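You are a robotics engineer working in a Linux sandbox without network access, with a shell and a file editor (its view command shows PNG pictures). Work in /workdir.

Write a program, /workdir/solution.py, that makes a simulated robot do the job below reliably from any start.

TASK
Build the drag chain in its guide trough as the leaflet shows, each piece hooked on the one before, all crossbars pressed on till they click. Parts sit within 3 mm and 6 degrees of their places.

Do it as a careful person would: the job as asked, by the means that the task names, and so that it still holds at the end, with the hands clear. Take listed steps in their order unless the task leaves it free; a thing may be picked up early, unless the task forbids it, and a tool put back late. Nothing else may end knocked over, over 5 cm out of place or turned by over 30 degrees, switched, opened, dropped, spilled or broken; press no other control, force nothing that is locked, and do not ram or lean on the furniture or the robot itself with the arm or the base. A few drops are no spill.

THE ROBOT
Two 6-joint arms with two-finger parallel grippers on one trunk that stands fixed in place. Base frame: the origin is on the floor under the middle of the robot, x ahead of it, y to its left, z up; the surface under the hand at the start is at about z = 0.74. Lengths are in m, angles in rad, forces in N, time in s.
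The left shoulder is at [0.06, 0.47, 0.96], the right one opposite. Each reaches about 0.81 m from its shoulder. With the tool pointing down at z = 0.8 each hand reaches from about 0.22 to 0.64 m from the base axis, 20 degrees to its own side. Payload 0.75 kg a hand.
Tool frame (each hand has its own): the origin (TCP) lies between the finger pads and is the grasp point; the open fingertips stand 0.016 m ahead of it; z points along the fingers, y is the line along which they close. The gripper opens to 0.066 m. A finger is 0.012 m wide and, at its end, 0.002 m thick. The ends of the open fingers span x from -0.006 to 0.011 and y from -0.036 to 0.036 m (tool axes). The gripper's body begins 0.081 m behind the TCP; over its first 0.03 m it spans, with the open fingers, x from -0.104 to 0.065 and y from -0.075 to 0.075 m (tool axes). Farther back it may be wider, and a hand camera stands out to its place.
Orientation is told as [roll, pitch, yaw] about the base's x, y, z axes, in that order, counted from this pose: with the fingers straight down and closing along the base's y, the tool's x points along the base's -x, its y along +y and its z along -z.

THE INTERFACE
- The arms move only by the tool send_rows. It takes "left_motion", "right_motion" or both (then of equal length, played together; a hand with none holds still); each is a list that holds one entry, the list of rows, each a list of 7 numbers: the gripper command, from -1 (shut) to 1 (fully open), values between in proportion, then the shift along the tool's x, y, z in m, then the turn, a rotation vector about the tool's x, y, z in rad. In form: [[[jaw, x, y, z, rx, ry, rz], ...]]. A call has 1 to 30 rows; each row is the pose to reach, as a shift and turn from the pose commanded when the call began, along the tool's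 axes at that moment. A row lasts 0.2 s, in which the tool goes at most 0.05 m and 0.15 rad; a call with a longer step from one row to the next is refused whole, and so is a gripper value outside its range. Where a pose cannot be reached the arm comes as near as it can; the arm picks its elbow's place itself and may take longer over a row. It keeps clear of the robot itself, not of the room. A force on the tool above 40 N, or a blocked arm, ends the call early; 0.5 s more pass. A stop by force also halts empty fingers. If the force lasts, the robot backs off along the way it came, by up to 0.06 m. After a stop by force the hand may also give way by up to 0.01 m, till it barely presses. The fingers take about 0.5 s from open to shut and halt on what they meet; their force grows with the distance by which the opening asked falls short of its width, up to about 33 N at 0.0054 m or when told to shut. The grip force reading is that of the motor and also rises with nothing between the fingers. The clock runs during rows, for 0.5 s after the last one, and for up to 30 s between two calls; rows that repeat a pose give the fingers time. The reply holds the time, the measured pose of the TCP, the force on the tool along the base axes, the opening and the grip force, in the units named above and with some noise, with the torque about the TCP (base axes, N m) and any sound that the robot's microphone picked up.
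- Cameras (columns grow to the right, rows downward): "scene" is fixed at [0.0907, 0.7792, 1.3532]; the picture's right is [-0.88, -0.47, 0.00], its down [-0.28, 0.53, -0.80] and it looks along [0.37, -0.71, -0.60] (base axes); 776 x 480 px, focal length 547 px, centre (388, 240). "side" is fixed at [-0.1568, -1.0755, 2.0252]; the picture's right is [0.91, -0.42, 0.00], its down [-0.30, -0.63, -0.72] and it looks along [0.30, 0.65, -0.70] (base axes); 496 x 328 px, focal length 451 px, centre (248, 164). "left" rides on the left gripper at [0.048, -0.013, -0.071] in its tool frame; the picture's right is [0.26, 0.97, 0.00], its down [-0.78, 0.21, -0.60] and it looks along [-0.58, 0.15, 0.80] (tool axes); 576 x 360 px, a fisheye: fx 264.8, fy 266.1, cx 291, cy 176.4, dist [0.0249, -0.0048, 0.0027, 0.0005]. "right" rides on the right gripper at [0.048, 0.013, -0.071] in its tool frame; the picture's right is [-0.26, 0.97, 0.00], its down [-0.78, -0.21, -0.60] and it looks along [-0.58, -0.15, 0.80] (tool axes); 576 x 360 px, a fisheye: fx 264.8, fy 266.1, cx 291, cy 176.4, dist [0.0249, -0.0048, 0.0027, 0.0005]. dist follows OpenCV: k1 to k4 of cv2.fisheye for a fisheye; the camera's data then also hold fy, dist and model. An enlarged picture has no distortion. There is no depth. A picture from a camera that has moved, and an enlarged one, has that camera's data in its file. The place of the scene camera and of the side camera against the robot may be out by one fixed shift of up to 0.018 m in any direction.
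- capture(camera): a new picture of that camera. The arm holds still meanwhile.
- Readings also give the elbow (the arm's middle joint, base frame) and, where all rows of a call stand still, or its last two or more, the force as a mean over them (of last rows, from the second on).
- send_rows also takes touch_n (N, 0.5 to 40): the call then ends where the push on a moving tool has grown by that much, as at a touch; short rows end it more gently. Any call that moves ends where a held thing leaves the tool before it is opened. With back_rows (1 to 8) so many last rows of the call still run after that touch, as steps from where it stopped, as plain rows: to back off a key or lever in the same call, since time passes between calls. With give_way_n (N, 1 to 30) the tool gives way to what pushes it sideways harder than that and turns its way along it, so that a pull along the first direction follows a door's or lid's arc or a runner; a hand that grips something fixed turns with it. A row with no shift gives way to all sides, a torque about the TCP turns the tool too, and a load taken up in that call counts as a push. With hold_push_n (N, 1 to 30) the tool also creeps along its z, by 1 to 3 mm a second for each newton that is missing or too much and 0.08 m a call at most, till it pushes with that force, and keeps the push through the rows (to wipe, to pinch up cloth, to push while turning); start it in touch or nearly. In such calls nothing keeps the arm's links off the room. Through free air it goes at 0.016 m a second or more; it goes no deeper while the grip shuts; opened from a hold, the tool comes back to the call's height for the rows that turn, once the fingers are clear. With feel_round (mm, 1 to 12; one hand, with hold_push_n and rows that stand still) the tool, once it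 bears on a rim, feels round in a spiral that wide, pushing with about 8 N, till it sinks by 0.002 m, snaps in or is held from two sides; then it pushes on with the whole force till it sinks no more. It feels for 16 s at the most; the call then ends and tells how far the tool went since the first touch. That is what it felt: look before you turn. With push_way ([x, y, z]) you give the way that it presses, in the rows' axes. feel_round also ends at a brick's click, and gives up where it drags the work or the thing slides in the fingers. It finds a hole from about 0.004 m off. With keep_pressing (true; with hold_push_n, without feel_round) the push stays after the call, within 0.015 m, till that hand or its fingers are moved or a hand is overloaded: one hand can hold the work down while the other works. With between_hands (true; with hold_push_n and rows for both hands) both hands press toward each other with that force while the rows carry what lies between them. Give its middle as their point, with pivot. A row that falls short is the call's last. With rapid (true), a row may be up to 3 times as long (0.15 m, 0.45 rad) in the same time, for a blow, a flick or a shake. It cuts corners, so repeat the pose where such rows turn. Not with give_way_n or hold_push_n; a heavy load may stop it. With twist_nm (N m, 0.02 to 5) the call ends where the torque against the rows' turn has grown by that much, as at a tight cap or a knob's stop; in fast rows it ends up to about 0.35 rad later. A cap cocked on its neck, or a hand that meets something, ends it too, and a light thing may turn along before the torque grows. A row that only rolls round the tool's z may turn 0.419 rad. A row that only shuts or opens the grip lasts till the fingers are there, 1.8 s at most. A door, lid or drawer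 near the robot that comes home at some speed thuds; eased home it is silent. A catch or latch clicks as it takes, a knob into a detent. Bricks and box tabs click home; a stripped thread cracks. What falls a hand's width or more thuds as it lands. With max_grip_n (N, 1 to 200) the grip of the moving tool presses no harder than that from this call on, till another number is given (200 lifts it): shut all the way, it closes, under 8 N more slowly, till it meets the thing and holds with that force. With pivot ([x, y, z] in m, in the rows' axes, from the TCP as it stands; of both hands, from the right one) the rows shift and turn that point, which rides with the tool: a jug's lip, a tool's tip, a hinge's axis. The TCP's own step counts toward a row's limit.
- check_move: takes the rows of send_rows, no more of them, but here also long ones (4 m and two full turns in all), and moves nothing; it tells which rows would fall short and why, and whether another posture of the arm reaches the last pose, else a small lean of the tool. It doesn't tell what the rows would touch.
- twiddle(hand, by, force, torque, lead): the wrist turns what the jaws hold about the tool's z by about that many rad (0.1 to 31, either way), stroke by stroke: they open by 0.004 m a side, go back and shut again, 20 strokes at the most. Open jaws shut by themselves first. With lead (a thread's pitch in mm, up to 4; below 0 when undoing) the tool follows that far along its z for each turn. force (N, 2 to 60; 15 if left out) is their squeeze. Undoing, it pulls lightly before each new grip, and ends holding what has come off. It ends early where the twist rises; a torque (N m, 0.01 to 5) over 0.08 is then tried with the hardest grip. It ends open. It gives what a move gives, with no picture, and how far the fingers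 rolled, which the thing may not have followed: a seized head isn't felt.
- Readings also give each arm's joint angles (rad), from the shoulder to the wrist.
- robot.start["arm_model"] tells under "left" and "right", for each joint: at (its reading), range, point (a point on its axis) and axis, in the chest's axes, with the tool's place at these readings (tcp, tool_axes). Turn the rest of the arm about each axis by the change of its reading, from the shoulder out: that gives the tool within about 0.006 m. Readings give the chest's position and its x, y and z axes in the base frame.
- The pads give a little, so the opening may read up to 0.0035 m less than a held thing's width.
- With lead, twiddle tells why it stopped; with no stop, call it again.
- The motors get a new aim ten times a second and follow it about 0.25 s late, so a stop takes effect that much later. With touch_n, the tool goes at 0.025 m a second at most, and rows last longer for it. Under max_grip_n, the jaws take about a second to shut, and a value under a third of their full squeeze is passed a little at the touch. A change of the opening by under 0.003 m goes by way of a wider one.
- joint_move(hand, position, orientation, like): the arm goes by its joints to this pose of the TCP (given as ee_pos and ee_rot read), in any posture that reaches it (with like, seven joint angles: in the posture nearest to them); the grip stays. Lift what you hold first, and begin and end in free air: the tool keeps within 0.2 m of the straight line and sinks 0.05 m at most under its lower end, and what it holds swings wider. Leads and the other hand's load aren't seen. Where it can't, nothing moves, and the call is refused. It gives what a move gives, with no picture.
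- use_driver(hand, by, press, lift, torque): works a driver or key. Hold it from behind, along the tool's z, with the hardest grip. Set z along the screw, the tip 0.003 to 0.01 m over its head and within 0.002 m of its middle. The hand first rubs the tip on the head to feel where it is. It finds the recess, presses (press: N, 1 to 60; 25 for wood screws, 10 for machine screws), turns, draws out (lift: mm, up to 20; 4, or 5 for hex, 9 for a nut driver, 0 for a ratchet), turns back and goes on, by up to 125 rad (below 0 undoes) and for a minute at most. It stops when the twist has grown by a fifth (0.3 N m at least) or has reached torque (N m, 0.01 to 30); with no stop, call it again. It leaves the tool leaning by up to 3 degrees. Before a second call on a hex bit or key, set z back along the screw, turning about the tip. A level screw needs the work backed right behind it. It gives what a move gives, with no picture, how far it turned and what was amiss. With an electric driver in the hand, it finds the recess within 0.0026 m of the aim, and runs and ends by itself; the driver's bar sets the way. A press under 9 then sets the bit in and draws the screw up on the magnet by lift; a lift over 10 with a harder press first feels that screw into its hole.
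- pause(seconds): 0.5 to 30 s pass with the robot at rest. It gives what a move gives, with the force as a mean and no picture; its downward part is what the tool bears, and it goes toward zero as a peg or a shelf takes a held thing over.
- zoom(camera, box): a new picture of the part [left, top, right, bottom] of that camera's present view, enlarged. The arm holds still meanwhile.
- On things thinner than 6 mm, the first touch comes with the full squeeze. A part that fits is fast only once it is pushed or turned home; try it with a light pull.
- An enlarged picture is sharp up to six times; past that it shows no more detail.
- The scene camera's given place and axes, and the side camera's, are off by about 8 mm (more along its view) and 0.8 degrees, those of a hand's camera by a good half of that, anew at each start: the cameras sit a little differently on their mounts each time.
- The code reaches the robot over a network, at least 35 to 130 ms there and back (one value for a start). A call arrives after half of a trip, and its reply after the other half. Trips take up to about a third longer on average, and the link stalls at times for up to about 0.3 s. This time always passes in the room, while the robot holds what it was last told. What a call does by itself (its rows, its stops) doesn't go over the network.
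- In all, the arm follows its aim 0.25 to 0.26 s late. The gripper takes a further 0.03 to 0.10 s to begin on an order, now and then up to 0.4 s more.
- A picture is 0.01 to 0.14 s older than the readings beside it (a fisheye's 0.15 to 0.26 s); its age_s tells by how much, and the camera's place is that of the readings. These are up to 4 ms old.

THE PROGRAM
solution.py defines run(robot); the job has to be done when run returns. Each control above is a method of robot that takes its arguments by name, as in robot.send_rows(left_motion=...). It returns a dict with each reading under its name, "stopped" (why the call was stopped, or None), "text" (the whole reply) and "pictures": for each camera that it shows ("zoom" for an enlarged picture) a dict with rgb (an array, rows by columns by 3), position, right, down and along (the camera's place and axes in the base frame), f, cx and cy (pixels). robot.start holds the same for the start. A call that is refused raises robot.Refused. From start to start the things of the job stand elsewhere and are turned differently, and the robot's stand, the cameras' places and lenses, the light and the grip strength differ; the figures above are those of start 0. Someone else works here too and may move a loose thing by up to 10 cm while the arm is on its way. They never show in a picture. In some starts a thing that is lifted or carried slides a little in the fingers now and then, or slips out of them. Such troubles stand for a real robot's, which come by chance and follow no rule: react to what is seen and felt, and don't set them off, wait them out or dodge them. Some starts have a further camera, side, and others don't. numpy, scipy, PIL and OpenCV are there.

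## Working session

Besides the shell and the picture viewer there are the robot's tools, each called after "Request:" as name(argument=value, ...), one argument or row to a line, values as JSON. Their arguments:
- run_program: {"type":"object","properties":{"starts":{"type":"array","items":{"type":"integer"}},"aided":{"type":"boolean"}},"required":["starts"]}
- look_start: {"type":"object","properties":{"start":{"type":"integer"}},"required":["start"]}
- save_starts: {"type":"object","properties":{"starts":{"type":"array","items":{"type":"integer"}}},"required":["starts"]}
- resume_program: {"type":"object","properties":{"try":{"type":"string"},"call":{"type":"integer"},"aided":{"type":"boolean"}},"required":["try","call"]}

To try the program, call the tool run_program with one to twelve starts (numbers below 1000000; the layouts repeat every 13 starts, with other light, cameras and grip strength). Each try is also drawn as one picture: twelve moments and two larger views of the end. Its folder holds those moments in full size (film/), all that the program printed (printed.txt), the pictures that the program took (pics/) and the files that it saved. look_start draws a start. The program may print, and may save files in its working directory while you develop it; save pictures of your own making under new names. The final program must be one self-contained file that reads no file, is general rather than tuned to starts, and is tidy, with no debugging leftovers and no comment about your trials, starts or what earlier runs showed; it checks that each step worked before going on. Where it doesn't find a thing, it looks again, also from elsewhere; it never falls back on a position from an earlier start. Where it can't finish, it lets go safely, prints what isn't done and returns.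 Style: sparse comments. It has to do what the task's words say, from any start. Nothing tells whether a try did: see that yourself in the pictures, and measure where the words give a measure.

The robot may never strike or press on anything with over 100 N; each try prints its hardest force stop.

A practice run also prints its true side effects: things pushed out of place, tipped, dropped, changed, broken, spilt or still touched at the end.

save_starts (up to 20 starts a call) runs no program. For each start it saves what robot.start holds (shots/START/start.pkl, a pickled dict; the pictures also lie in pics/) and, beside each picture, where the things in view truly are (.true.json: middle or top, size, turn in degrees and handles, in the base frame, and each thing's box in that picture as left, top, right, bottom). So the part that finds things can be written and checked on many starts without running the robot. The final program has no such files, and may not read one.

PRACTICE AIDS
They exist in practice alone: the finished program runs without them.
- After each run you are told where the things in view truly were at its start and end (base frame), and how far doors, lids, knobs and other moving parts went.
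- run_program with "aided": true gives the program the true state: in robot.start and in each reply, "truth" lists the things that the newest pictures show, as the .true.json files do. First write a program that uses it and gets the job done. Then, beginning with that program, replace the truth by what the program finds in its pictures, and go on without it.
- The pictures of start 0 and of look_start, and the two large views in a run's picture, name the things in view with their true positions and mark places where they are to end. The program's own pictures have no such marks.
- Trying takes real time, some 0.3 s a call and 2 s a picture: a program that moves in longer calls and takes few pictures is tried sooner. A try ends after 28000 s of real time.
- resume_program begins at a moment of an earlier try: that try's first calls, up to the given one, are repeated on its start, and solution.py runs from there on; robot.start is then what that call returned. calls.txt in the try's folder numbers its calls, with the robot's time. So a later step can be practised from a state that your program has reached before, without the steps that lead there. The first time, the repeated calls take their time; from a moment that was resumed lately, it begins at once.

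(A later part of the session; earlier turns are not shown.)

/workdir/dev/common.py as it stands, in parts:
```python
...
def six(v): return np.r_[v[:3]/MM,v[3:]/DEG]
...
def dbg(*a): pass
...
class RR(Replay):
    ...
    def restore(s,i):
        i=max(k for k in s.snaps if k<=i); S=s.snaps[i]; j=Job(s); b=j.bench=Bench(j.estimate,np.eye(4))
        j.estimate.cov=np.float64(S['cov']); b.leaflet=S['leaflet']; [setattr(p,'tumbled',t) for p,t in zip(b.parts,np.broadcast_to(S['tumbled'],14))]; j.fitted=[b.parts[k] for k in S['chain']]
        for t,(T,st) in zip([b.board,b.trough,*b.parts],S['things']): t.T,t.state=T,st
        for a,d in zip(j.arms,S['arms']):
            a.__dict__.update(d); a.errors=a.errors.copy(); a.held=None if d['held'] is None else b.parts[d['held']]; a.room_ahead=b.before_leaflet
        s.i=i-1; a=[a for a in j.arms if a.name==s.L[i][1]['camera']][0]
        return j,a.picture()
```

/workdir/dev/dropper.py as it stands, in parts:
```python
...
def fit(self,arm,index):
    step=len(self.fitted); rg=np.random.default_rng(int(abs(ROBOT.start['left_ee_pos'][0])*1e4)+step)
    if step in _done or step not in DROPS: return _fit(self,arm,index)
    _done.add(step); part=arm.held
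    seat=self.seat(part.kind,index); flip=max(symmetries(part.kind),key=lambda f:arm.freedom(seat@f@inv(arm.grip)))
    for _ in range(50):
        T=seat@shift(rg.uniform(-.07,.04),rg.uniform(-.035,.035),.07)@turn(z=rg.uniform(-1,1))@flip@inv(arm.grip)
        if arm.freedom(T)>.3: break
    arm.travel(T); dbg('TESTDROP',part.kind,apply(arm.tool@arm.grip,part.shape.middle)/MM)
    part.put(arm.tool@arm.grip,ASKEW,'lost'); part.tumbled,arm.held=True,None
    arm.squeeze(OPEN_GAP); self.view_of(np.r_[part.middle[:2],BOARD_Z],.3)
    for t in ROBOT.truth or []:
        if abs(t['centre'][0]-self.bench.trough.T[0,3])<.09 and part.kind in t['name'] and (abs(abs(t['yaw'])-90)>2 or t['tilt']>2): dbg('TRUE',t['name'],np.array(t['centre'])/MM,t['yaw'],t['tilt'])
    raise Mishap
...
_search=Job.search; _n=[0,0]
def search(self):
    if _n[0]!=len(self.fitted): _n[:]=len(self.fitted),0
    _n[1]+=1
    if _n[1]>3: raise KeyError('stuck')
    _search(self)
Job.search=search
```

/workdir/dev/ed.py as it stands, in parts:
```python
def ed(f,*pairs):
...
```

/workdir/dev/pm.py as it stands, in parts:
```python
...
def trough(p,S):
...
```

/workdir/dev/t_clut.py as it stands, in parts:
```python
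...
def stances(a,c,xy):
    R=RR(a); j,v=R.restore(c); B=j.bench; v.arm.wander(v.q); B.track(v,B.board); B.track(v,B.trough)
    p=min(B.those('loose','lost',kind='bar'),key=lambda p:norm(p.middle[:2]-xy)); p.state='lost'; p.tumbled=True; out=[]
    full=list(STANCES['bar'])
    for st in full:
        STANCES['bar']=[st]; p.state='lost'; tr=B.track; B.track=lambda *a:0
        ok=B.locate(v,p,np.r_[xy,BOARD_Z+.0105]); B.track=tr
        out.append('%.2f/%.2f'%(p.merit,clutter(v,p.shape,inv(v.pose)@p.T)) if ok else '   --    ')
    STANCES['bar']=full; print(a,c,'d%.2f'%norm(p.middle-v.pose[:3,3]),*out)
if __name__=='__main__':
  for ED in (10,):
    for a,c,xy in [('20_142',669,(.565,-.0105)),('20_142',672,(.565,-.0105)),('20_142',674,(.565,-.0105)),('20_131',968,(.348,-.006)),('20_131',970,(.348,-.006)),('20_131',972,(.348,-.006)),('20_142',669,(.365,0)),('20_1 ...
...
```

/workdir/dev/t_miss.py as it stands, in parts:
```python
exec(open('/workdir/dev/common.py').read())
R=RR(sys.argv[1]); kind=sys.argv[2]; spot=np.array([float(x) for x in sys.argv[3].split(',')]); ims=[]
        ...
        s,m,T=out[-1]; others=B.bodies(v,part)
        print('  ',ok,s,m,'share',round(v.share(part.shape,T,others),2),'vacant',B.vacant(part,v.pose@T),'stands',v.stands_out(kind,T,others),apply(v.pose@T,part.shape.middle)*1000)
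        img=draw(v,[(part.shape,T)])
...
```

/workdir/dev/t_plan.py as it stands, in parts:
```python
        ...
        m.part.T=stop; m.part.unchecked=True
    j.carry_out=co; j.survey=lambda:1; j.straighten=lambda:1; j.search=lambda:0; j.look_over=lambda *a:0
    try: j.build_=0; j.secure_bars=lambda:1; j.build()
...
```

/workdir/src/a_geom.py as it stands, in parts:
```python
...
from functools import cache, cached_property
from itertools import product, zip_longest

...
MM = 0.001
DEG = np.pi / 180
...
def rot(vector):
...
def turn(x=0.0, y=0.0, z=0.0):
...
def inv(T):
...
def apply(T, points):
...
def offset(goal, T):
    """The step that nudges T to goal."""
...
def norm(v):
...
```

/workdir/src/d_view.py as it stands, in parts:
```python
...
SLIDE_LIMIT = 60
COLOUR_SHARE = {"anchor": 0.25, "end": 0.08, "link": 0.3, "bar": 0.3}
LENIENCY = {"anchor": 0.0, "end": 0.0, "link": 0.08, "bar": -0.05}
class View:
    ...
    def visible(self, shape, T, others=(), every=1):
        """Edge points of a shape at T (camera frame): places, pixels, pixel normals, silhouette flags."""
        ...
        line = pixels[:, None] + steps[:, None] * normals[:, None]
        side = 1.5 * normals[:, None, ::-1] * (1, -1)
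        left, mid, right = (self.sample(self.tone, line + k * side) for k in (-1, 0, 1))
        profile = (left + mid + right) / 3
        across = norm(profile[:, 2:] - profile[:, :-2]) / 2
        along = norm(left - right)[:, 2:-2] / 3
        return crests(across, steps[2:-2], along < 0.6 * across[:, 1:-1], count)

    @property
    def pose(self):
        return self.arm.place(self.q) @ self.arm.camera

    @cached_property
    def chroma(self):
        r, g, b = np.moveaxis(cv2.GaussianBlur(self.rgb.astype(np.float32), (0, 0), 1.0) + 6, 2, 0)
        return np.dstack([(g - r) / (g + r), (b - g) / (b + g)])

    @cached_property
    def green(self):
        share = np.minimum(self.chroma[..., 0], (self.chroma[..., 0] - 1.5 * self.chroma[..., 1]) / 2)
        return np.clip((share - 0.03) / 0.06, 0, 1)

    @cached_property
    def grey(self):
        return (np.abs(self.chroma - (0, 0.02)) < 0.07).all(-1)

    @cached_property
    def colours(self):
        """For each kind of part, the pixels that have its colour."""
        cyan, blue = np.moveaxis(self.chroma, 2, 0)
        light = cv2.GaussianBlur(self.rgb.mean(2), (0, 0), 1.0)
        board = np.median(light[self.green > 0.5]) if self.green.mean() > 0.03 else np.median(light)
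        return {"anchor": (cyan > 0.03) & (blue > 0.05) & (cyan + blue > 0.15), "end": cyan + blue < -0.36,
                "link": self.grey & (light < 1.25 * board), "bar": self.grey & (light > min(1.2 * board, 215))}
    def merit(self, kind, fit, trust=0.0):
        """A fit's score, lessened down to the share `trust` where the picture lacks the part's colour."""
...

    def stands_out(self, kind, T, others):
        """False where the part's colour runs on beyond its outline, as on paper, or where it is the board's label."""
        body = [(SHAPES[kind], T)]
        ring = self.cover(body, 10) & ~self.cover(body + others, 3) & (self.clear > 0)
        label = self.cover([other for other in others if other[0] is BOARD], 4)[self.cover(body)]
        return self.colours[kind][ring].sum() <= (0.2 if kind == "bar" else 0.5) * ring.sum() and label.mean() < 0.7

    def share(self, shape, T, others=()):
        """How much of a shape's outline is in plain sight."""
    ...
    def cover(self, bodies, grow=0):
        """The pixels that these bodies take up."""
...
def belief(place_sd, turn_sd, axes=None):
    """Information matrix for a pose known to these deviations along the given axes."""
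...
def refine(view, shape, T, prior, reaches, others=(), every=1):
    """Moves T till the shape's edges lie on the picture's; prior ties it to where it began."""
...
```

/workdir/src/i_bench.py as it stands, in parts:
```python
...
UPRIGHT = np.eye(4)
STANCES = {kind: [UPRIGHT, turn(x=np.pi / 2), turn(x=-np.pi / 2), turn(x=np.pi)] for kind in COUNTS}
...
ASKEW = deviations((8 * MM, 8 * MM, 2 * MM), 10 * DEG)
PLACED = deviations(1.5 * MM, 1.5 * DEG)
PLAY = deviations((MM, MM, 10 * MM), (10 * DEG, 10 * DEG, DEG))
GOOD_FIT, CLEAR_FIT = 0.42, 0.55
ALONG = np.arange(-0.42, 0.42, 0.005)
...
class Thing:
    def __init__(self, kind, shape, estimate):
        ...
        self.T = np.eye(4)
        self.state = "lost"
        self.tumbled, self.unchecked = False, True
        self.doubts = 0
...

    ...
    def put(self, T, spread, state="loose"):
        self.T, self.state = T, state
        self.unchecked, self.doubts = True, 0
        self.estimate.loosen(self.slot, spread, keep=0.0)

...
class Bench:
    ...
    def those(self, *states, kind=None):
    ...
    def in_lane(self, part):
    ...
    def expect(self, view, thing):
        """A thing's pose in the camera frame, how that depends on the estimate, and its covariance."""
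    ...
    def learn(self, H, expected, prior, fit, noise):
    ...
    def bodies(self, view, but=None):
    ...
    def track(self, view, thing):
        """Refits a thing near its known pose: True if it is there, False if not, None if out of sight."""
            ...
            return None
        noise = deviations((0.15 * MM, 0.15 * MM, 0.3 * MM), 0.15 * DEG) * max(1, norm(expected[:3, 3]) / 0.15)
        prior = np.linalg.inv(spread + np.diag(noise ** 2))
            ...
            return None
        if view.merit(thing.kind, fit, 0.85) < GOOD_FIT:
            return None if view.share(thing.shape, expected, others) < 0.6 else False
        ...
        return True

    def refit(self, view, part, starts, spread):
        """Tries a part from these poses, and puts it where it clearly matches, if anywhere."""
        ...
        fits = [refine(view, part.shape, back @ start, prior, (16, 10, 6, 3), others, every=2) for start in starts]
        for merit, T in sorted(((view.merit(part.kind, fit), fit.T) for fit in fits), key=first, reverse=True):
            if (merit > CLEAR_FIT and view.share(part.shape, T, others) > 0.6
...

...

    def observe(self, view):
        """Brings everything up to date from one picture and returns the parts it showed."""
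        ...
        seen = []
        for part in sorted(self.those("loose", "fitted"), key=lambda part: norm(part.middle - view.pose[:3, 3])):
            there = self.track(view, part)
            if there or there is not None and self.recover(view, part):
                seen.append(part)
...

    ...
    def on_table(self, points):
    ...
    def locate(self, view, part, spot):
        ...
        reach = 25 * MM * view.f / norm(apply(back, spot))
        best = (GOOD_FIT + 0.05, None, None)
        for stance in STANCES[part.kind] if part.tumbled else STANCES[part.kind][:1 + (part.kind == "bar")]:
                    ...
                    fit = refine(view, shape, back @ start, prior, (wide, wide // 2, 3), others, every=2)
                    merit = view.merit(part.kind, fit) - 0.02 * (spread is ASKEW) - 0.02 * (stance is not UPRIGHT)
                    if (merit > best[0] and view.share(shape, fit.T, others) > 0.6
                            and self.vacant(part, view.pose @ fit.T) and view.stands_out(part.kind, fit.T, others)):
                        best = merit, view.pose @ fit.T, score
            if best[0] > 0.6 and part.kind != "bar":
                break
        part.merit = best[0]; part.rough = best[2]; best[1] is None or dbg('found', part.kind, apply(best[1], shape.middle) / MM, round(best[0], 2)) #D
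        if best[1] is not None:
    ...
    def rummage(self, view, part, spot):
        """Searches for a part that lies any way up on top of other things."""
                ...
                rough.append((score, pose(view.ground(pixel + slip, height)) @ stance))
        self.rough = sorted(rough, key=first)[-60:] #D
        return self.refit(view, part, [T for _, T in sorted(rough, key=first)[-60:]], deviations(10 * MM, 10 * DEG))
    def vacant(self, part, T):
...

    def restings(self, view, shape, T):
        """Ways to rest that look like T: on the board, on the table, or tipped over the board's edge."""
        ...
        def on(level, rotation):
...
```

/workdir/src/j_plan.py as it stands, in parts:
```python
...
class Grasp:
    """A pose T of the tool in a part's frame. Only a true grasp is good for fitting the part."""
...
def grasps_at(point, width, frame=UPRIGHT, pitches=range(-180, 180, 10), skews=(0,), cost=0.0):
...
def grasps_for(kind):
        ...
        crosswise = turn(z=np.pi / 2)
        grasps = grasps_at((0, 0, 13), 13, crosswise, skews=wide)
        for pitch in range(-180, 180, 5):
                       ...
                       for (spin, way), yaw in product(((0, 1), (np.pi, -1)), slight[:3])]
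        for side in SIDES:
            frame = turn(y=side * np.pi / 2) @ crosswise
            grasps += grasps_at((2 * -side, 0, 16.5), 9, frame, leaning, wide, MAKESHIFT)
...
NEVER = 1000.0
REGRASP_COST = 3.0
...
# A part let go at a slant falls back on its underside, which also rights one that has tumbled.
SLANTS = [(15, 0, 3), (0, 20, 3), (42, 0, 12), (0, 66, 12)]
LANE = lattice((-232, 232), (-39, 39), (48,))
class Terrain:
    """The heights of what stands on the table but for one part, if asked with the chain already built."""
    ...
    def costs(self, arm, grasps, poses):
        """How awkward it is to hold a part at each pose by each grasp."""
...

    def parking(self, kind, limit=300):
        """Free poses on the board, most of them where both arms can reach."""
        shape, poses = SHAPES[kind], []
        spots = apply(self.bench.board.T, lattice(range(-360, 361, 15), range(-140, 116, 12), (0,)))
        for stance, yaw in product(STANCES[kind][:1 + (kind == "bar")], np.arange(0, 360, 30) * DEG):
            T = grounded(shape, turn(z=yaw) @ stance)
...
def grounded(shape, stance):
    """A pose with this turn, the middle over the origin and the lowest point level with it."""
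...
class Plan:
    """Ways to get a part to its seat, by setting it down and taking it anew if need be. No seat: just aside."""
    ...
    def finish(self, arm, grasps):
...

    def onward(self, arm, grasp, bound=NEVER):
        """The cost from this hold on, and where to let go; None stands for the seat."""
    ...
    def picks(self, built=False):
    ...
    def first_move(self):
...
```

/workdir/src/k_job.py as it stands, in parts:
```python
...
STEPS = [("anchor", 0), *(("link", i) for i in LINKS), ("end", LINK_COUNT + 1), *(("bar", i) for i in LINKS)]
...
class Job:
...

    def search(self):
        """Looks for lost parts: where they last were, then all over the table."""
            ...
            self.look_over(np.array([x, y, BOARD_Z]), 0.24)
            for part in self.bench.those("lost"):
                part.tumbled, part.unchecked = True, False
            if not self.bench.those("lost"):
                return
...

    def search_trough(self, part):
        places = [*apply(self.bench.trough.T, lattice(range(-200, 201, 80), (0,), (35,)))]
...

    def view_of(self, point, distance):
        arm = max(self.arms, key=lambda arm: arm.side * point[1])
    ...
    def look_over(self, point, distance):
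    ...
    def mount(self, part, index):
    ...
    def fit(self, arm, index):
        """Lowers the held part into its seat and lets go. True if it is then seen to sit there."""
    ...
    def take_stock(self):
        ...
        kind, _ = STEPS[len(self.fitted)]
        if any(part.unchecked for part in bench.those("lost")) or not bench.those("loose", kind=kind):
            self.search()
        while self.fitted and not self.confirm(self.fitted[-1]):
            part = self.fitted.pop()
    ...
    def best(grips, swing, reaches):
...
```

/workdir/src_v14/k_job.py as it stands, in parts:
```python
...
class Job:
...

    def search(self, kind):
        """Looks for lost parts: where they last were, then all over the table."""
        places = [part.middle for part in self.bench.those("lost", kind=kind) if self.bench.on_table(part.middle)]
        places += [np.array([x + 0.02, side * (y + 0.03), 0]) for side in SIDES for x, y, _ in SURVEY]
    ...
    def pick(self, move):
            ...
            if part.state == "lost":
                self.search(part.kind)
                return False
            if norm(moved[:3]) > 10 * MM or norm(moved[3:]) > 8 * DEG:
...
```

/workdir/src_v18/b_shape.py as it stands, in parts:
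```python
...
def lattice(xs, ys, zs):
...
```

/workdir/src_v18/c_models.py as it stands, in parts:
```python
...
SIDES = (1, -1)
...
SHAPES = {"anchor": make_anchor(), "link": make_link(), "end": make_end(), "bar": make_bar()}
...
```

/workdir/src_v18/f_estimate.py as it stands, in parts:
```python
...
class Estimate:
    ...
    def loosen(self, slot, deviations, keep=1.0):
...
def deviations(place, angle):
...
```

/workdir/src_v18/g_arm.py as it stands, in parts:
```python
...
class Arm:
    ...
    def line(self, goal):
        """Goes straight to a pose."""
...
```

View /workdir/pics/m0.png

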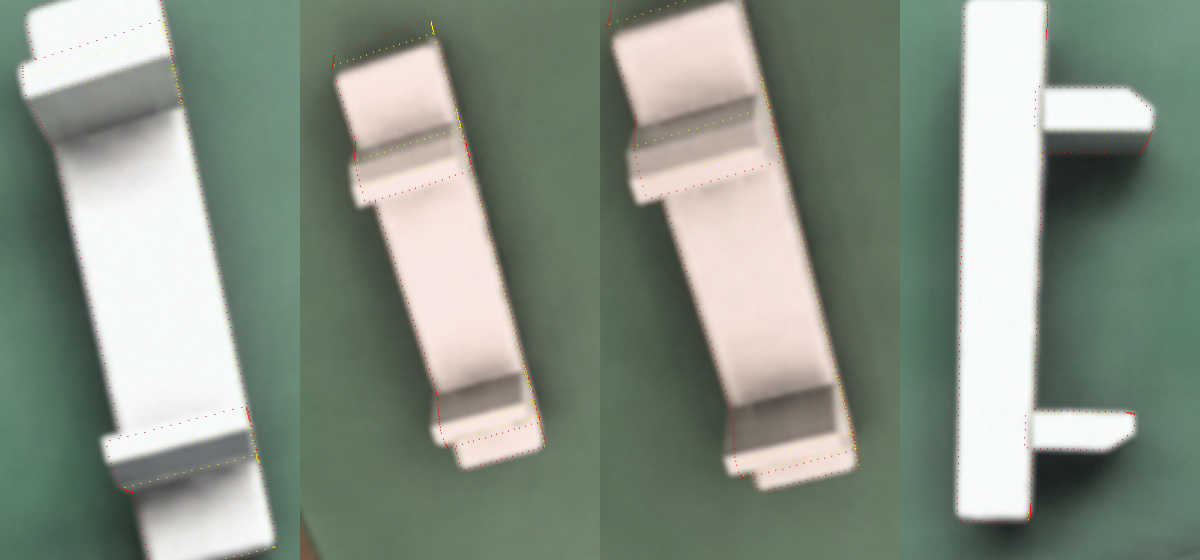

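```bash
cd /workdir && python3 - <<'E'
exec(open('/workdir/dev/ed.py').read())
ed('d_view.py',
'''    def stands_out(''','''    @cached_property
    def contours(self):
        return cv2.Canny(np.uint8(self.tone - 8), 12, 24, L2gradient=True) > 0

    def clutter(self, shape, T):
        """The edges within a shape's outline that are not its own, as a share of its own."""
        rest = np.uint8(self.cover([(shape, T)], -2) * self.clear)
        _, pixels, normals, _ = self.visible(shape, T)
        length = shape.spacing * MM * self.f / norm(T[:3, 3])
        for pixel, half in zip(pixels + 0.5, 0.6 * length * normals[:, ::-1] * (1, -1)):
            cv2.line(rest, np.int32(pixel - half), np.int32(pixel + half), 0, 5)
        return rest[self.contours].sum() / (len(pixels) * length + 1)

    def stands_out(''')
ed('i_bench.py',
'''    @property
    def middle(self):''','''    def merit(self, view, fit, trust=0.0):
        """A crossbar has much the same outline either way up; the edges within it tell which."""
        plain = self.kind == "bar" and self.state != "fitted" and fit.score > GOOD_FIT
        return view.merit(self.kind, fit, trust) - (max(view.clutter(self.shape, fit.T) - 0.17, 0) if plain else 0)

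    @property
    def middle(self):''',
'view.merit(thing.kind, fit, 0.85)','thing.merit(view, fit, 0.85)',
'((view.merit(part.kind, fit), fit.T)','((part.merit(view, fit), fit.T)',
'merit = view.merit(part.kind, fit) -','merit = part.merit(view, fit) -',
'part.merit = best[0]; part.rough = best[2];','part.found = best[0];')
E
sed -i 's/p.merit,/p.found,/; s/for ED in (10,)/for ED in (12,)/' dev/t_clut.py
dev/n.sh 20 131 779 966 "trough|hover|sink|sweep|right$|line" | grep -vE "load 0.[5-9]. \[-?[0-2]\.. -?[0-2]\.. -?[0-2]\." | cut -c1-110; python3 dev/t_tr.py 20_131 790 892 921 929 942 946 952 956 0.42 | cut -c1-100
```

```text
[779] TESTDROP bar [451.8 -4.4 850.4]
[782] SEARCH ['bar'] 0.45 -0.0
[784] found bar [385.3 14.0 760.5] 0.71
[784] MOVE bar 4 left 4.6 [385.3 14.0 760.5] [ 0 0 13] w13 f[-0.0 -0.0 -90.0] p20 y0 r0
[795] at 0.8 [-0.2 0.4 -0.7 -0.4 0.1 0.1]
[796] gap 0.0 [-1.5 2.2 1.1]
[799] found bar [380.9 15.3 761.0] 0.61
[799] MOVE bar 4 right 10.9 [621.9 -137.2 757.8] [ 0 0 13] w13 f[0.0 0.0 90.0] p40 y0 r0
[810] at 1.0 [1.1 0.0 0.1 -0.0 0.6 -0.2]
[811] gap 0.0124 [-4.5 -3.2 0.9]
[813] put down [386.8 -37.7 750.3]
[824] PARKED loose [4.0 -0.5 2.3 0.5 0.6 -0.5]
[824] MOVE bar 4 left 2.4 [390.9 -38.4 763.1] [ 0 0 13] w13 f[0.0 0.0 90.0] p20 y0 r0
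[836] at 1.5 [-1.2 1.1 -0.2 -0.6 -0.5 0.4]
[837] gap 0.0119 [-1.6 2.6 0.5]
[860] FITTED bar 4 [-0.3 -0.2 1.5 0.1 0.0 -0.1] [198.1 -0.6 16.5] 4
[860] MOVE bar 5 left 11.7 [363.6 190.2 757.1] [1.0 0.0 15.0] w56 f[0.0 0.0 180.0] p45 y0 r0
[871] at 2.0 [0.5 -1.9 0.7 0.6 -0.2 0.2]
[872] gap 0.0548 [0.3 -0.3 -0.2]
[874] slid? 0.55 0.55 [0.6 0.1 0.2 -0.1 -0.6 -0.4]
[874] put down [374.7 -37.7 750.3]
[887] PARKED loose [0.9 -3.1 1.4 -4.0 1.8 5.2]
[887] MOVE bar 5 right 1.0 [375.8 -40.0 762.1] [ 0 0 13] w13 f[0.0 0.0 90.0] p-20 y0 r0
[892] refit bar loose 0.67 [378.7 -42.8 758.6] [3.0 -3.6 -2.4 -9.0 0.3 -0.0]
[895] at 2.0 [-0.0 -2.9 -0.9 4.0 0.4 -0.3]
[896] gap 0.0119 [-1.9 -3.6 2.2]
[898] slid? 0.41 0.43 [-0.7 -1.0 0.1 2.9 0.3 -0.9]
[898] load 0.41 [-0.8 -0.0 0.0 0.1 0.0 -0.1] 0.0119
[902] load 0.6 [-0.0 0.0 -0.4 0.2 -0.1 -0.2] 0.0119
[921] FITTED bar 5 [-0.5 -1.1 2.4 -0.6 1.3 0.2] [249.0 -1.6 17.4] 5
[921] SEARCH ['bar'] 0.38 0.02
[924] refit bar fitted 0.85 [477.4 7.9 782.8] [0.3 -3.2 -0.3 0.4 -0.3 0.4]
[924] found bar [380.4 18.5 760.6] 0.73
[924] SEARCH ['bar'] 0.38 0.02
[926] found bar [380.9 18.3 760.4] 0.7
[926] MOVE bar 6 left 5.3 [381.0 18.3 760.3] [0.0 0.0 15.0] w56 f[0.0 0.0 0.0] p-5 y0 r0
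[929] refit bar loose 0.6 [379.6 17.0 751.6] [-2.7 -1.8 -8.6 -3.4 6.6 -1.9]
[929] MOVE bar 6 left 8.0 [379.9 17.9 749.9] [0.0 0.0 15.0] w56 f[0.0 0.0 180.0] p5 y0 r0
[939] at 1.2 [-0.1 0.6 0.9 1.5 0.0 -0.0]
[940] gap 0.0547 [0.2 -0.1 0.8]
[942] slid? 0.47 0.67 [-2.2 -0.1 0.4 0.1 -7.4 0.1]
[942] put down [350.8 -7.5 750.3]
[946] slid? 0.42 0.53 [2.7 0.3 -7.1 1.1 -6.8 0.5]
[946] load 0.53 [2.7 0.3 -7.1 1.1 -6.8 0.5] 0.0547
[952] PARKED loose [-1.4 1.8 -4.6 -0.6 0.3 -0.1]
[952] MOVE bar 6 right 0.2 [349.4 -5.5 756.2] [ 0 0 13] w13 f[-0.0 -0.0 -90.0] p0 y0 r0
[962] at 1.7 [-0.4 -0.5 -1.4 -0.4 1.1 0.0]
[963] gap 0.0 [0.5 0.9 1.1]
[966] SEARCH ['bar'] 0.35 -0.01
790 ['board 0.79/0.79', 'trough 0.60/0.60', 'bar 0.56/0.51', 'bar 0.35/0.30', 'bar 0.68/0.63', 'bar 
892 ['bar 0.46/0.37', 'bar 0.56/0.51', 'bar 0.72/0.67', 'bar 0.50/0.45', 'bar 0.72/0.67', 'bar 0.64/
921 ['board 0.68/0.68', 'trough 0.58/0.58', 'bar 0.69/0.64', 'bar 0.29/0.24', 'link 0.54/0.62', 'lin
929 ['bar 0.56/0.51', 'bar 0.48/0.43', 'bar 0.51/0.46', 'bar 0.53/0.48', 'bar 0.65/0.60', 'bar 0.44/
942 ['bar 0.68/0.63', 'bar 0.55/0.50', 'bar 0.47/0.42', 'bar 0.73/0.68', 'bar 0.54/0.49', 'bar 0.72/
946 ['bar 0.50/0.45', 'bar 0.52/0.47', 'bar 0.49/0.44', 'bar 0.50/0.45', 'bar 0.47/0.42', 'bar 0.50/
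952 ['board 0.78/0.78', 'bar 0.62/0.57', 'bar 0.76/0.71', 'bar 0.66/0.61', 'bar 0.68/0.63', 'bar 0.6
956 ['board 0.72/0.72', 'trough 0.57/0.57', 'bar 0.66/0.61', 'bar 0.65/0.60', 'bar 0.66/0.61', 'bar 
```

View /workdir/pics/m0.png

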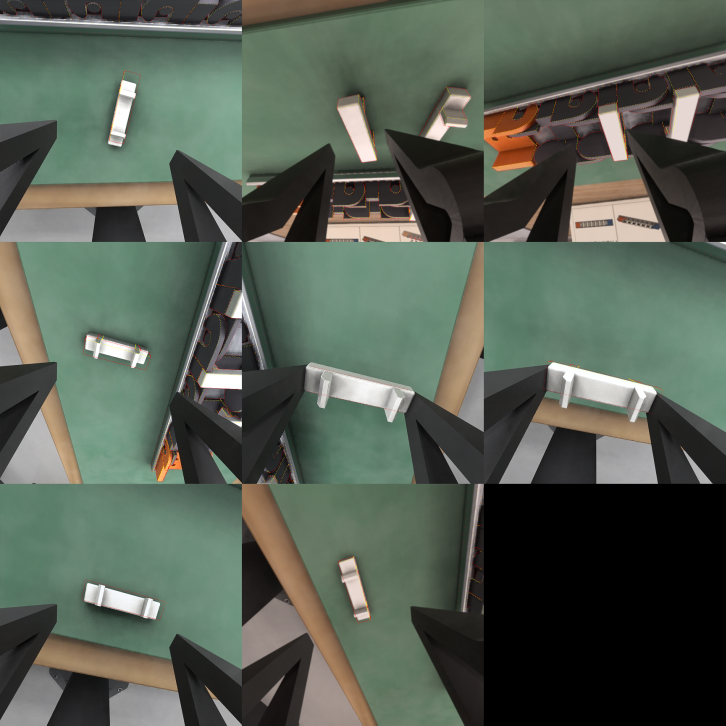

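```bash
cd /workdir && python3 - <<'E'
exec(open('/workdir/dev/ed.py').read())
ed('i_bench.py',
'PLAY = dev','SIGHTING = deviations((0.15 * MM, 0.15 * MM, 0.3 * MM), 0.15 * DEG)\nPLAY = dev',
'noise = deviations((0.15 * MM, 0.15 * MM, 0.3 * MM), 0.15 * DEG) * max','noise = SIGHTING * max',
'self.tumbled, self.unchecked = False, True','self.tumbled, self.askew, self.unchecked = False, False, True',
'        self.unchecked, self.doubts = True, 0\n','        self.askew, self.unchecked, self.doubts = spread[3] > 5 * DEG, True, 0\n',
('    def refit(self','    def observe('),
'''    def clear_fit(self, view, part, starts, spread):
        """The best fit of a part from these poses, if it is a clear match."""
        back, others = inv(view.pose), self.bodies(view, part)
        prior = belief(spread[:3], spread[3:], back)
        fits = [refine(view, part.shape, back @ start, prior, (16, 10, 6, 3), others, every=2) for start in starts]
        for merit, fit in sorted(((part.merit(view, fit), fit) for fit in fits), key=first, reverse=True):
            if merit > CLEAR_FIT and self.credible(view, part, fit.T, others):
                dbg('refit', part.kind, part.state, round(merit, 2), apply(view.pose @ fit.T, part.shape.middle) / MM, six(offset(view.pose @ fit.T, part.T))) #D
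                return fit
        return None

    def recover(self, view, part):
        """Gives a part that doesn't match a second chance, from its seat or tipped a little."""
        start = part.carrier.T @ part.mount if part.state == "fitted" else part.T
        tips, spread = ((0, -15 * DEG, 15 * DEG), ASKEW) if part.askew else ((0,), PLACED)
        starts = [pose(part.middle) @ turn(x, y) @ pose(-part.middle) @ start for x, y in product(tips, tips)]
        fit = self.clear_fit(view, part, starts, spread)
        if fit:
            self.estimate.loosen(part.slot, spread / 2)
            expected, H, _ = self.expect(view, part)
            self.learn(H, expected, 0, fit, SIGHTING)
        return fit is not None

''',
('        for part in sorted(self.those("loose", "fitted"), key=lambda part: norm(part.middle - view','            if there or'),
'''        parts = sorted(self.those("loose", "fitted"), key=lambda part: norm(part.middle - view.pose[:3, 3]))
        for part, there in [(part, self.track(view, part)) for part in parts]:
''',
('                    if (merit > best[0] and view.share','                        best = merit'),
'''                    if merit > best[0] and self.credible(view, part, fit.T, others):
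''',
'best = merit, view.pose @ fit.T, score','best = merit, view.pose @ fit.T',
'best = (GOOD_FIT + 0.05, None, None)','best = GOOD_FIT + 0.05, None',
('        self.rough = sorted','    def restings'),
'''        fit = self.clear_fit(view, part, [T for _, T in sorted(rough, key=first)[-60:]], PERCHED)
        if fit:
            part.put(view.pose @ fit.T, PERCHED)
            self.track(view, part)
        return fit is not None

    def credible(self, view, part, T, others):
        """False for a match (camera frame) that is half hidden, off the table, or really another thing."""
        middle = apply(view.pose @ T, part.shape.middle)
        twins = [other for other in self.those("loose", "fitted", kind=part.kind) if other is not part]
        apart = (12 if part.kind == "bar" else 30) * MM
        return (self.on_table(middle) and all(norm(middle - twin.middle) > apart for twin in twins)
                and view.share(part.shape, T, others) > 0.6 and view.stands_out(part.kind, T, others))

''',
'PLACED = dev','PERCHED = deviations(10 * MM, 10 * DEG)\nPLACED = dev',
'0.42, 0.55','0.42, 0.58')
s=open('dev/t_miss.py').read().replace("'vacant',B.vacant(part,v.pose@T)","'cred',B.credible(v,part,T,others)"); open('dev/t_miss.py','w').write(s)
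s=open('dev/common.py').read().replace("        for a,d in zip(j.arms,S['arms']):","        for p,(k,ix) in zip(j.fitted+[p for p in b.those('fitted') if p not in j.fitted],STEPS): j.mount(p,ix)\n        for a,d in zip(j.arms,S['arms']):"); open('dev/common.py','w').write(s)
E
python3 dev/t_miss.py 20_133 link .386,.058,.778 277 279 281 283 | cut -c1-220; python3 - <<'E'
exec(open('/workdir/dev/common.py').read())
R=RR('20_145'); j,v=R.restore(525); B=j.bench
p=[p for p in B.those('loose') if B.in_lane(p)][0]; print(p.middle,p.T[:3,:3]); P=Plan(B,j.arms,[p]); pk=P.picks(); print(len(pk),[(round(m.cost,1),m.grasp.name) for m in pk[:3]],P.first_move())
E
```

```text
277 spots [] on_table True leaf 0.3118270119206348
   False 0.28 0.27 share 0.91 cred True stands True [382.6   56.93 766.94]
279 spots [] on_table True leaf 0.31185884897728494
   False 0.37 0.24 share 0.97 cred True stands True [383.83  58.48 777.98]
281 spots [array([0.27, 0.12])] on_table True leaf 0.3118489816523984
   False 0.26 0.15 share 1.0 cred True stands True [375.27  41.2  778.06]
283 spots [array([0.37, 0.04]), array([0.27, 0.15]), array([0.39, 0.08]), array([0.41, 0.05]), array([0.35, 0.07])] on_table True leaf 0.31187654818872873
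   False 0.22 0.27 share 1.0 cred True stands True [395.24  51.18 778.02]
[0.5  0.03 0.77] [[ 0.02  0.99 -0.12]
 [ 1.   -0.02  0.01]
 [ 0.   -0.12 -0.99]]
298 [(np.float64(3.1), '[-5  0 10] w56 f[  0.   0. 180.] p210 y0 r0'), (np.float64(3.2), '[-5  0 17] w56 f[  0.   0. 180.] p-150 y0 r0'), (np.float64(3.3), '[ 0  0 17] w56 f[  0.   0. 180.] p-150 y0 r0')] None
```

View /workdir/pics/m0.png

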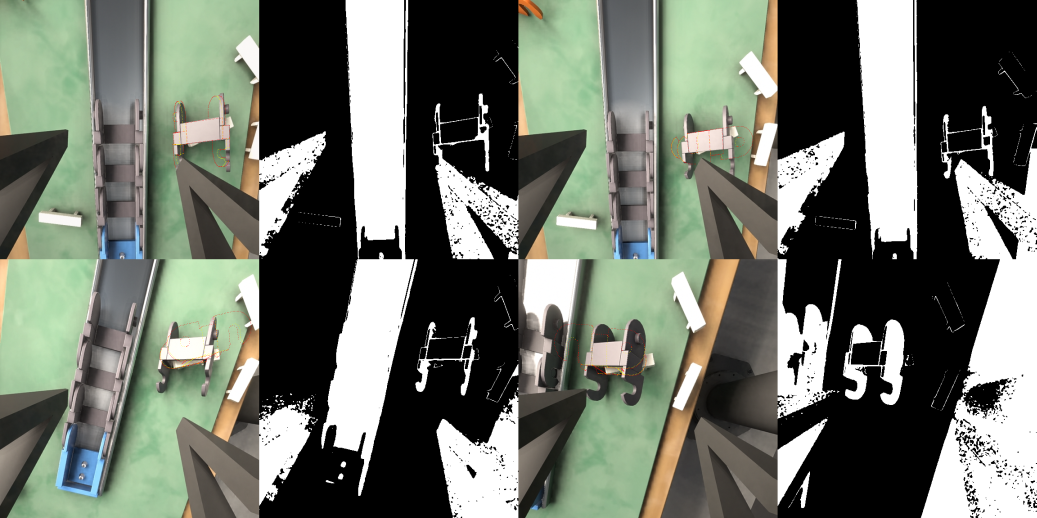

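```bash
cd /workdir && python3 - <<'E'
exec(open('/workdir/dev/ed.py').read())
ed('d_view.py','"link": 0.3, "bar": 0.3}','"link": 0.15, "bar": 0.3}')
ed('a_geom.py','import product,','import islice, product,')
ed('k_job.py',
('    def search_trough(','    def view_of'),
'''    def search_closely(self, part):
        """Looks for a part that may have fallen on the trough or on another part."""
        places = [*apply(self.bench.trough.T, lattice(range(-200, 201, 80), (0,), (35,)))]
        places += [np.r_[part.middle[:2], places[0][2]]] * bool(self.bench.on_table(part.middle))
        for place in sorted(places, key=lambda place: norm(place - part.middle)):
            view = self.view_of(place, 0.22)
            self.bench.observe(view)
            dbg('RUMMAGE', part.kind, place / MM) #D
            spots = [place, *islice(self.bench.spots(view, part.kind), 1)]
            if part.state == "lost" and any(self.bench.rummage(view, part, spot) for spot in spots):
                self.look_over(part.middle, 0.16)
            if part.state != "lost":
                return

''',
'''        for part in self.bench.those("lost"):
            self.search_trough(part)
''','''        for part in sorted(self.bench.those("lost"), key=lambda part: part.kind != kind):
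            if part.state == "lost" and part.kind == kind:
                self.search_closely(part)
'''.replace('sorted(self.bench.those("lost"), key=lambda part: part.kind != kind)','self.bench.those("lost", kind=kind)').replace(' and part.kind == kind',''),
'def search(self):','def search(self, kind):',
'''kind=kind):
            self.search()''','''kind=kind):
            self.search(kind)''',
'''"lost")
            self.search()''','''"lost")
            self.search(part.kind)''')
ed('j_plan.py',
('SLANTS = [','LANE = '),
'''SLANTS = {"bar": [(15, 0), (-15, 0)]} | {
    kind: [(15, 0), (-15, 0), (0, 20), (0, -20), (42, 0), (-42, 0), (0, -back), (0, forth)]
    for kind, back, forth in (("anchor", 64, 80), ("link", 80, 80), ("end", 80, 64))}
''',
'''    def parking(self, kind, limit=300):
        """Free poses on the board, most of them where both arms can reach."""
        shape, poses = SHAPES[kind], []
''','''    def parking(self, shape, stances, limit=300):
        """Free poses on the board, most of them where both arms can reach."""
        poses = []
''',
'product(STANCES[kind][:1 + (kind == "bar")], np','product(stances, np',
('    @cached_property\n    def stopovers','    def onward('),
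'''    @cached_property
    def stopovers(self):
        """Poses in which to let the part go, and the cost from each of them on."""
        shape, ground = SHAPES[self.kind], Terrain(self.bench, self.but, built=True)
        grasps = [grasp for grasp in grasps_for(self.kind) if grasp.square]
        picking = REGRASP_COST + np.array([grasp.cost for grasp in grasps])

        def holding(poses):
            return np.stack([self.terrain.costs(arm, grasps, poses) for arm in self.arms], 1)

        poses = ground.parking(shape, STANCES[self.kind][:1 + (self.kind == "bar")])
        holds = holding(poses)
        if self.seat is None:
            onward = finish = np.array([0 if grasp.true else NEVER for grasp in grasps])
        else:
            onward = finish = np.array([self.finish(arm, grasps) for arm in self.arms])
        for _ in range(3):
            rest = (holds + picking + onward).min((1, 2))
            onward = np.minimum(finish, (holds + rest[:, None, None]).min(0))
        upright = poses[:, 2, 2] > 0.5
        spots = poses[upright] @ inv(grounded(shape, UPRIGHT))
        stops = [(poses, rest)] + [(spots @ grounded(shape, turn(x * DEG, y * DEG)),
                                    rest[upright] + (3 if np.hypot(x, y) < 30 else 12)) for x, y in SLANTS[self.kind]]
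        if any(part.T[2, 2] < -0.5 for part in self.parts):
            onward = np.min([(holding(poses) + rest[:, None, None]).min(0) for poses, rest in stops], 0)
            poses = ground.parking(shape, STANCES[self.kind][-1:])
            stops.append((poses, (holding(poses) + picking + onward).min((1, 2))))
        return [np.concatenate(column) for column in zip(*stops)]

''')
s=open('dev/dropper.py').read().replace('def search(self):','def search(self,kind):').replace('_search(self)','_search(self,kind)').replace("raise KeyError('stuck')","raise ROBOT.Refused('test stuck')"); open('dev/dropper.py','w').write(s)
s=open('dev/t_plan.py').read().replace('j.search=lambda:0','j.search=lambda k:0'); open('dev/t_plan.py','w').write(s)
E
cat > dev/t_flip.py <<'E'
exec(open('/workdir/dev/common.py').read())
rg=np.random.default_rng(1)
for a,c in (('20_145',525),('18_142',60)):
    R=RR(a); j,v=R.restore(c); B=j.bench
    for kind,si in (('link',3),('link',1),('end',3),('end',2),('bar',2),('bar',1)):
        out=[]; t=time.time()
        for n in range(3):
            p=B.those('loose',kind=kind)[0]; old=p.T
            P=Terrain(B,p).parking(p.shape,[STANCES[kind][si]],100000); p.T=P[rg.integers(len(P))]
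            pl=Plan(B,j.arms,[p]); m=pl.first_move(); out.append(m and (round(float(m.cost),1),round(float(pl.onward(m.arm,m.grasp)[1][2,2]),2))); p.T=old
        print(kind,si,out,round(time.time()-t))
R=RR('20_133'); 
for c in (277,279,281):
    j,v=R.restore(c); B=j.bench; B.observe(v); p=B.those('lost',kind='link')[0]; sp=list(B.spots(v,'link')); t=time.time(); print(sp[:2],sp and B.rummage(v,p,sp[0]),p.middle,time.time()-t)
E
python3 dev/t_flip.py
```

```text
link 3 [(20.6, 0.17), (20.7, 0.17), (21.0, 0.17)] 16
link 1 [(17.5, 0.97), (17.5, 0.97), (17.5, 0.97)] 5
end 3 [(20.6, 0.17), (21.9, 0.17), (23.5, 0.44)] 21
end 2 [(17.6, 0.97), (17.6, 0.97), (21.7, 0.74)] 5
bar 2 [None, None, None] 6
bar 1 [(9.3, 1.0), (13.5, 0.0), (13.4, 0.0)] 2
link 3 [(20.8, 0.17), (21.3, 0.17), (20.6, 0.17)] 14
link 1 [(17.5, 0.97), (17.5, 0.97), (17.5, 0.97)] 5
end 3 [(23.6, -1.0), (21.4, 0.17), (21.3, 0.17)] 16
end 2 [(17.6, 0.97), (17.6, 0.97), (17.6, 0.97)] 6
bar 2 [None, None, None] 5
bar 1 [(14.2, 0.0), (13.7, 0.0), (10.5, 1.0)] 2
[array([0.35, 0.05, 0.77])] True [0.38 0.06 0.78] 9.899446249008179
[array([0.29, 0.1 , 0.77]), array([0.36, 0.05, 0.77])] False [0.46 0.05 0.84] 7.483062744140625
[array([0.27, 0.12, 0.77]), array([0.28, 0.08, 0.77])] False [0.46 0.05 0.84] 7.946199655532837
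```

```bash
cd /workdir && python3 - <<'E'
exec(open('/workdir/dev/ed.py').read())
ed('a_geom.py','import islice, product,','import product,')
ed('k_job.py','[place, *islice(self.bench.spots(view, part.kind), 1)]','[place] + sorted(self.bench.spots(view, part.kind), key=lambda spot: norm(spot - place))[:1]')
ed('j_plan.py',
('        grasps = grasps_at((0, 0, 13)','        for side in SIDES:\n            frame = turn(y'),
'''        grasps = grasps_at((0, 0, 13), 13, crosswise, range(-90, 91, 10), wide)
        grasps += grasps_at((0, 0, 18), 13, crosswise, range(140, 221, 10), wide[:3])
        for pitch in range(-180, 180, 5):
            depth = 2 if abs(pitch) < 110 else -1
            point = np.array([0, 0, 16.5]) - depth * rot((0, pitch * DEG, 0))[:, 2]
            grasps += [Grasp(point, 56, turn(z=spin), way * pitch, yaw, 0, 1.0, true=False)
                       for (spin, way), yaw in product(((0, 1), (np.pi, -1)), slight[:3])]
''')
s=open('dev/t_flip.py').read(); s=s[:s.index("R=RR('20_133')")].replace("('link',3),('link',1),('end',3),('end',2),",""); open('/tmp/t.py','w').write(s)
E
python3 /tmp/t.py; python3 dev/t_clut.py | tail -9; python3 dev/build.py hook dropper 'DROPS=(0,4,9,10,11)'; sed -i 's/(abs(abs(t\[.yaw.\])-90)>2 or t\[.tilt.\]>2)/(abs(abs(t["yaw"])-90)>2 or t["tilt"]>2) and abs(t["centre"][1]-part.middle[1])<.1/; s/<.09 and/<.14 and/' dev/dropper.py;  python3 dev/build.py hook dropper 'DROPS=(0,4,9,10,11)'
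```

```text
bar 2 [(23.0, -1.0), (23.3, -1.0), (22.4, -1.0)] 5
bar 1 [(9.6, 1.0), None, (10.4, 1.0)] 1
bar 2 [(23.9, 0.0), (26.7, -1.0), (29.6, -1.0)] 4
bar 1 [(13.7, 0.0), (15.0, 0.0), (15.6, 0.0)] 2
19_153 545 d0.16    --        --        --    
anchor 10 [0.55 0.67 0.8  0.83]
heldanchor 10 [0.64 0.78 0.88 0.88]
link 54 [0.11 0.15 0.19 0.23]
heldlink 57 [0.16 0.18 0.23 0.29]
end 9 [0.41 0.45 0.61 0.71]
heldend 13 [0.58 0.78 0.91 0.95]
bar 111 [0.   0.01 0.06 0.22]
heldbar 73 [0.18 0.33 0.58 0.73]
```

Request:
run_program(
  starts=[131,142,150],
  aided=true,
)

```text
start 131: the program ran to its end; ended at 1859 s after 1011 calls; force stops 0; side effects: none; picture: runs/021_start131/film.png
truly, at the start (base frame, m): blue anchor bracket middle [0.606, 0.098, 0.767], turned 9.0 degrees; orange end bracket middle [0.582, -0.055, 0.767], turned -92.0 degrees; loose chain link middle [0.338, 0.403, 0.767], turned -14.0 degrees; loose chain link middle [0.47, 0.329, 0.767], turned 14.0 degrees; loose chain link middle [0.617, 0.383, 0.767], turned -113.0 degrees; loose chain link middle [0.371, -0.219, 0.767], turned 143.0 degrees; loose chain link middle [0.559, -0.388, 0.762], turned 64.0 degrees; loose chain link middle [0.627, -0.268, 0.767], turned 164.0 degrees; white crossbar middle [0.383, 0.257, 0.76], turned 11.0 degrees; white crossbar middle [0.369, 0.193, 0.76], turned 59.0 degrees; white crossbar middle [0.559, 0.225, 0.76], turned -65.0 degrees; white crossbar middle [0.397, 0.11, 0.76], turned 61.0 degrees; white crossbar middle [0.625, -0.139, 0.755], turned -89.0 degrees; white crossbar middle [0.404, -0.132, 0.76], turned -54.0 degrees; guide trough middle [0.482, 0.035, 0.76], turned -90.0 degrees; chain kit board middle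 [0.47, 0.035, 0.745], turned -90.0 degrees
truly, at the end (base frame, m): blue anchor bracket middle [0.481, 0.21, 0.773], turned -90.0 degrees; orange end bracket middle [0.483, -0.141, 0.773], turned -89.0 degrees; loose chain link middle [0.481, 0.109, 0.773], turned -90.0 degrees; loose chain link middle [0.481, 0.158, 0.773], turned -90.0 degrees; loose chain link middle [0.482, -0.041, 0.773], turned -90.0 degrees; loose chain link middle [0.482, 0.059, 0.773], turned -90.0 degrees; loose chain link middle [0.482, -0.091, 0.773], turned -89.0 degrees; loose chain link middle [0.482, 0.009, 0.773], turned -90.0 degrees; white crossbar middle [0.393, 0.141, 0.76], turned -140.0 degrees; white crossbar middle [0.481, 0.109, 0.782], turned -90.0 degrees; white crossbar middle [0.482, 0.082, 0.784], turned 136.0 degrees; white crossbar middle [0.481, 0.158, 0.782], turned -90.0 degrees; white crossbar middle [0.397, -0.014, 0.757], turned -103.0 degrees; white crossbar middle [0.482, 0.059, 0.782], turned -89.0 degrees; green wiping cloth middle [0.458, 0.618, 0.759], its own corners [[0.433, 0.687, 0.741], [0.37, 0.607, 0.759], [0.408, 0.58, 0.759], [0.521, 0.7, 0.741]], 28% lying open; short black tube middle [0.589, -0.58, 0.802], turned -90.0 degrees
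The robot refused a move: test stuck
Not done: crossbar 4 is not in its place; crossbar 5 is not in its place; crossbar 6 is not in its place

start 142: the program ran to its end; ended at 1382 s after 854 calls; force stops 0; side effects: none; picture: runs/021_start142/film.png
truly, at the start (base frame, m): blue anchor bracket middle [0.58, -0.151, 0.767], turned 7.0 degrees; orange end bracket middle [0.606, -0.237, 0.767], turned -170.0 degrees; loose chain link middle [0.586, 0.099, 0.767], turned 87.0 degrees; loose chain link middle [0.483, 0.304, 0.767], turned 86.0 degrees; loose chain link middle [0.66, 0.254, 0.76], turned -58.0 degrees; loose chain link middle [0.435, -0.417, 0.767], turned -128.0 degrees; loose chain link middle [0.368, -0.271, 0.767], turned 134.0 degrees; loose chain link middle [0.639, -0.448, 0.764], turned 165.0 degrees; white crossbar middle [0.35, 0.301, 0.76], turned -179.0 degrees; white crossbar middle [0.391, 0.163, 0.76], turned -173.0 degrees; white crossbar middle [0.293, 0.114, 0.75], turned -174.0 degrees; white crossbar middle [0.384, -0.003, 0.76], turned 101.0 degrees; white crossbar middle [0.329, -0.136, 0.76], turned -132.0 degrees; white crossbar middle [0.314, -0.187, 0.755], turned -102.0 degrees; guide trough middle [0.482, -0.065, 0.76], turned -90.0 degrees; chain kit board middle [0.47, -0.065, 0.745], turned -90.0 degrees
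truly, at the end (base frame, m): blue anchor bracket middle [0.481, 0.108, 0.773], turned -90.0 degrees; orange end bracket middle [0.48, -0.246, 0.773], turned -90.0 degrees; loose chain link middle [0.48, -0.196, 0.773], turned -90.0 degrees; loose chain link middle [0.481, 0.056, 0.773], turned -90.0 degrees; loose chain link middle [0.48, -0.146, 0.773], turned -90.0 degrees; loose chain link middle [0.48, -0.095, 0.773], turned -90.0 degrees; loose chain link middle [0.48, -0.045, 0.773], turned -90.0 degrees; loose chain link middle [0.48, 0.005, 0.773], turned -90.0 degrees; white crossbar middle [0.48, 0.005, 0.782], turned 90.0 degrees; white crossbar middle [0.481, 0.056, 0.782], turned 90.0 degrees; white crossbar middle [0.48, -0.095, 0.782], turned -90.0 degrees; white crossbar middle [0.48, -0.045, 0.782], turned 90.0 degrees; white crossbar middle [0.48, -0.145, 0.782], turned -90.0 degrees; white crossbar middle [0.573, -0.033, 0.76], turned 78.0 degrees; green wiping cloth middle [0.458, 0.518, 0.759], its own corners [[0.433, 0.587, 0.741], [0.37, 0.507, 0.759], [0.408, 0.48, 0.759], [0.521, 0.6, 0.741]], 28% lying open; short black tube middle [0.589, -0.68, 0.802], turned -90.0 degrees
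The robot refused a move: test stuck
Not done: crossbar 6 is not in its place

start 150: the program ran to its end; ended at 1998 s after 1039 calls; force stops 0; side effects: none; picture: runs/021_start150/film.png
truly, at the start (base frame, m): blue anchor bracket middle [0.591, 0.23, 0.767], turned -113.0 degrees; orange end bracket middle [0.595, -0.016, 0.767], turned -134.0 degrees; loose chain link middle [0.377, 0.431, 0.766], turned 119.0 degrees; loose chain link middle [0.464, 0.393, 0.767], turned -90.0 degrees; loose chain link middle [0.546, 0.43, 0.766], turned 75.0 degrees; loose chain link middle [0.334, -0.255, 0.767], turned 44.0 degrees; loose chain link middle [0.451, -0.363, 0.765], turned -103.0 degrees; loose chain link middle [0.599, -0.369, 0.764], turned -6.0 degrees; white crossbar middle [0.346, -0.034, 0.76], turned -100.0 degrees; white crossbar middle [0.32, 0.103, 0.755], turned -80.0 degrees; white crossbar middle [0.367, 0.233, 0.76], turned -15.0 degrees; white crossbar middle [0.419, -0.153, 0.76], turned -19.0 degrees; white crossbar middle [0.599, -0.161, 0.76], turned -136.0 degrees; white crossbar middle [0.321, 0.215, 0.76], turned -3.0 degrees; chain kit board middle [0.47, 0.035, 0.745], turned -90.0 degrees; guide trough middle [0.482, 0.035, 0.76], turned -90.0 degrees
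truly, at the end (base frame, m): blue anchor bracket middle [0.481, 0.209, 0.773], turned -90.0 degrees; orange end bracket middle [0.58, -0.121, 0.767], turned -54.0 degrees; loose chain link middle [0.481, 0.158, 0.773], turned -91.0 degrees; loose chain link middle [0.463, 0.037, 0.781], turned -53.0 degrees; loose chain link middle [0.398, 0.16, 0.767], turned -26.0 degrees; loose chain link middle [0.492, -0.003, 0.781], turned -53.0 degrees; loose chain link middle [0.522, -0.043, 0.781], turned -53.0 degrees; loose chain link middle [0.552, -0.082, 0.774], turned -54.0 degrees; white crossbar middle [0.477, 0.107, 0.766], turned -90.0 degrees; white crossbar middle [0.416, 0.017, 0.757], turned -168.0 degrees; white crossbar middle [0.481, 0.158, 0.782], turned 89.0 degrees; white crossbar middle [0.387, 0.171, 0.77], turned -26.0 degrees; white crossbar middle [0.67, -0.148, 0.75], turned -94.0 degrees; white crossbar middle [0.398, 0.16, 0.776], turned -26.0 degrees; green wiping cloth middle [0.458, 0.618, 0.759], its own corners [[0.433, 0.687, 0.741], [0.37, 0.607, 0.759], [0.408, 0.58, 0.759], [0.521, 0.7, 0.741]], 28% lying open; short black tube middle [0.589, -0.58, 0.802], turned -90.0 degrees
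The robot refused a move: test stuck
Not done: link 2 is not in its place; link 3 is not in its place; link 4 is not in its place; link 6 is not in its place; the end bracket is not in its place; crossbar 3 is not in its place; crossbar 4 is not in its place; crossbar 5 is not in its place; crossbar 6 is not in its place
```

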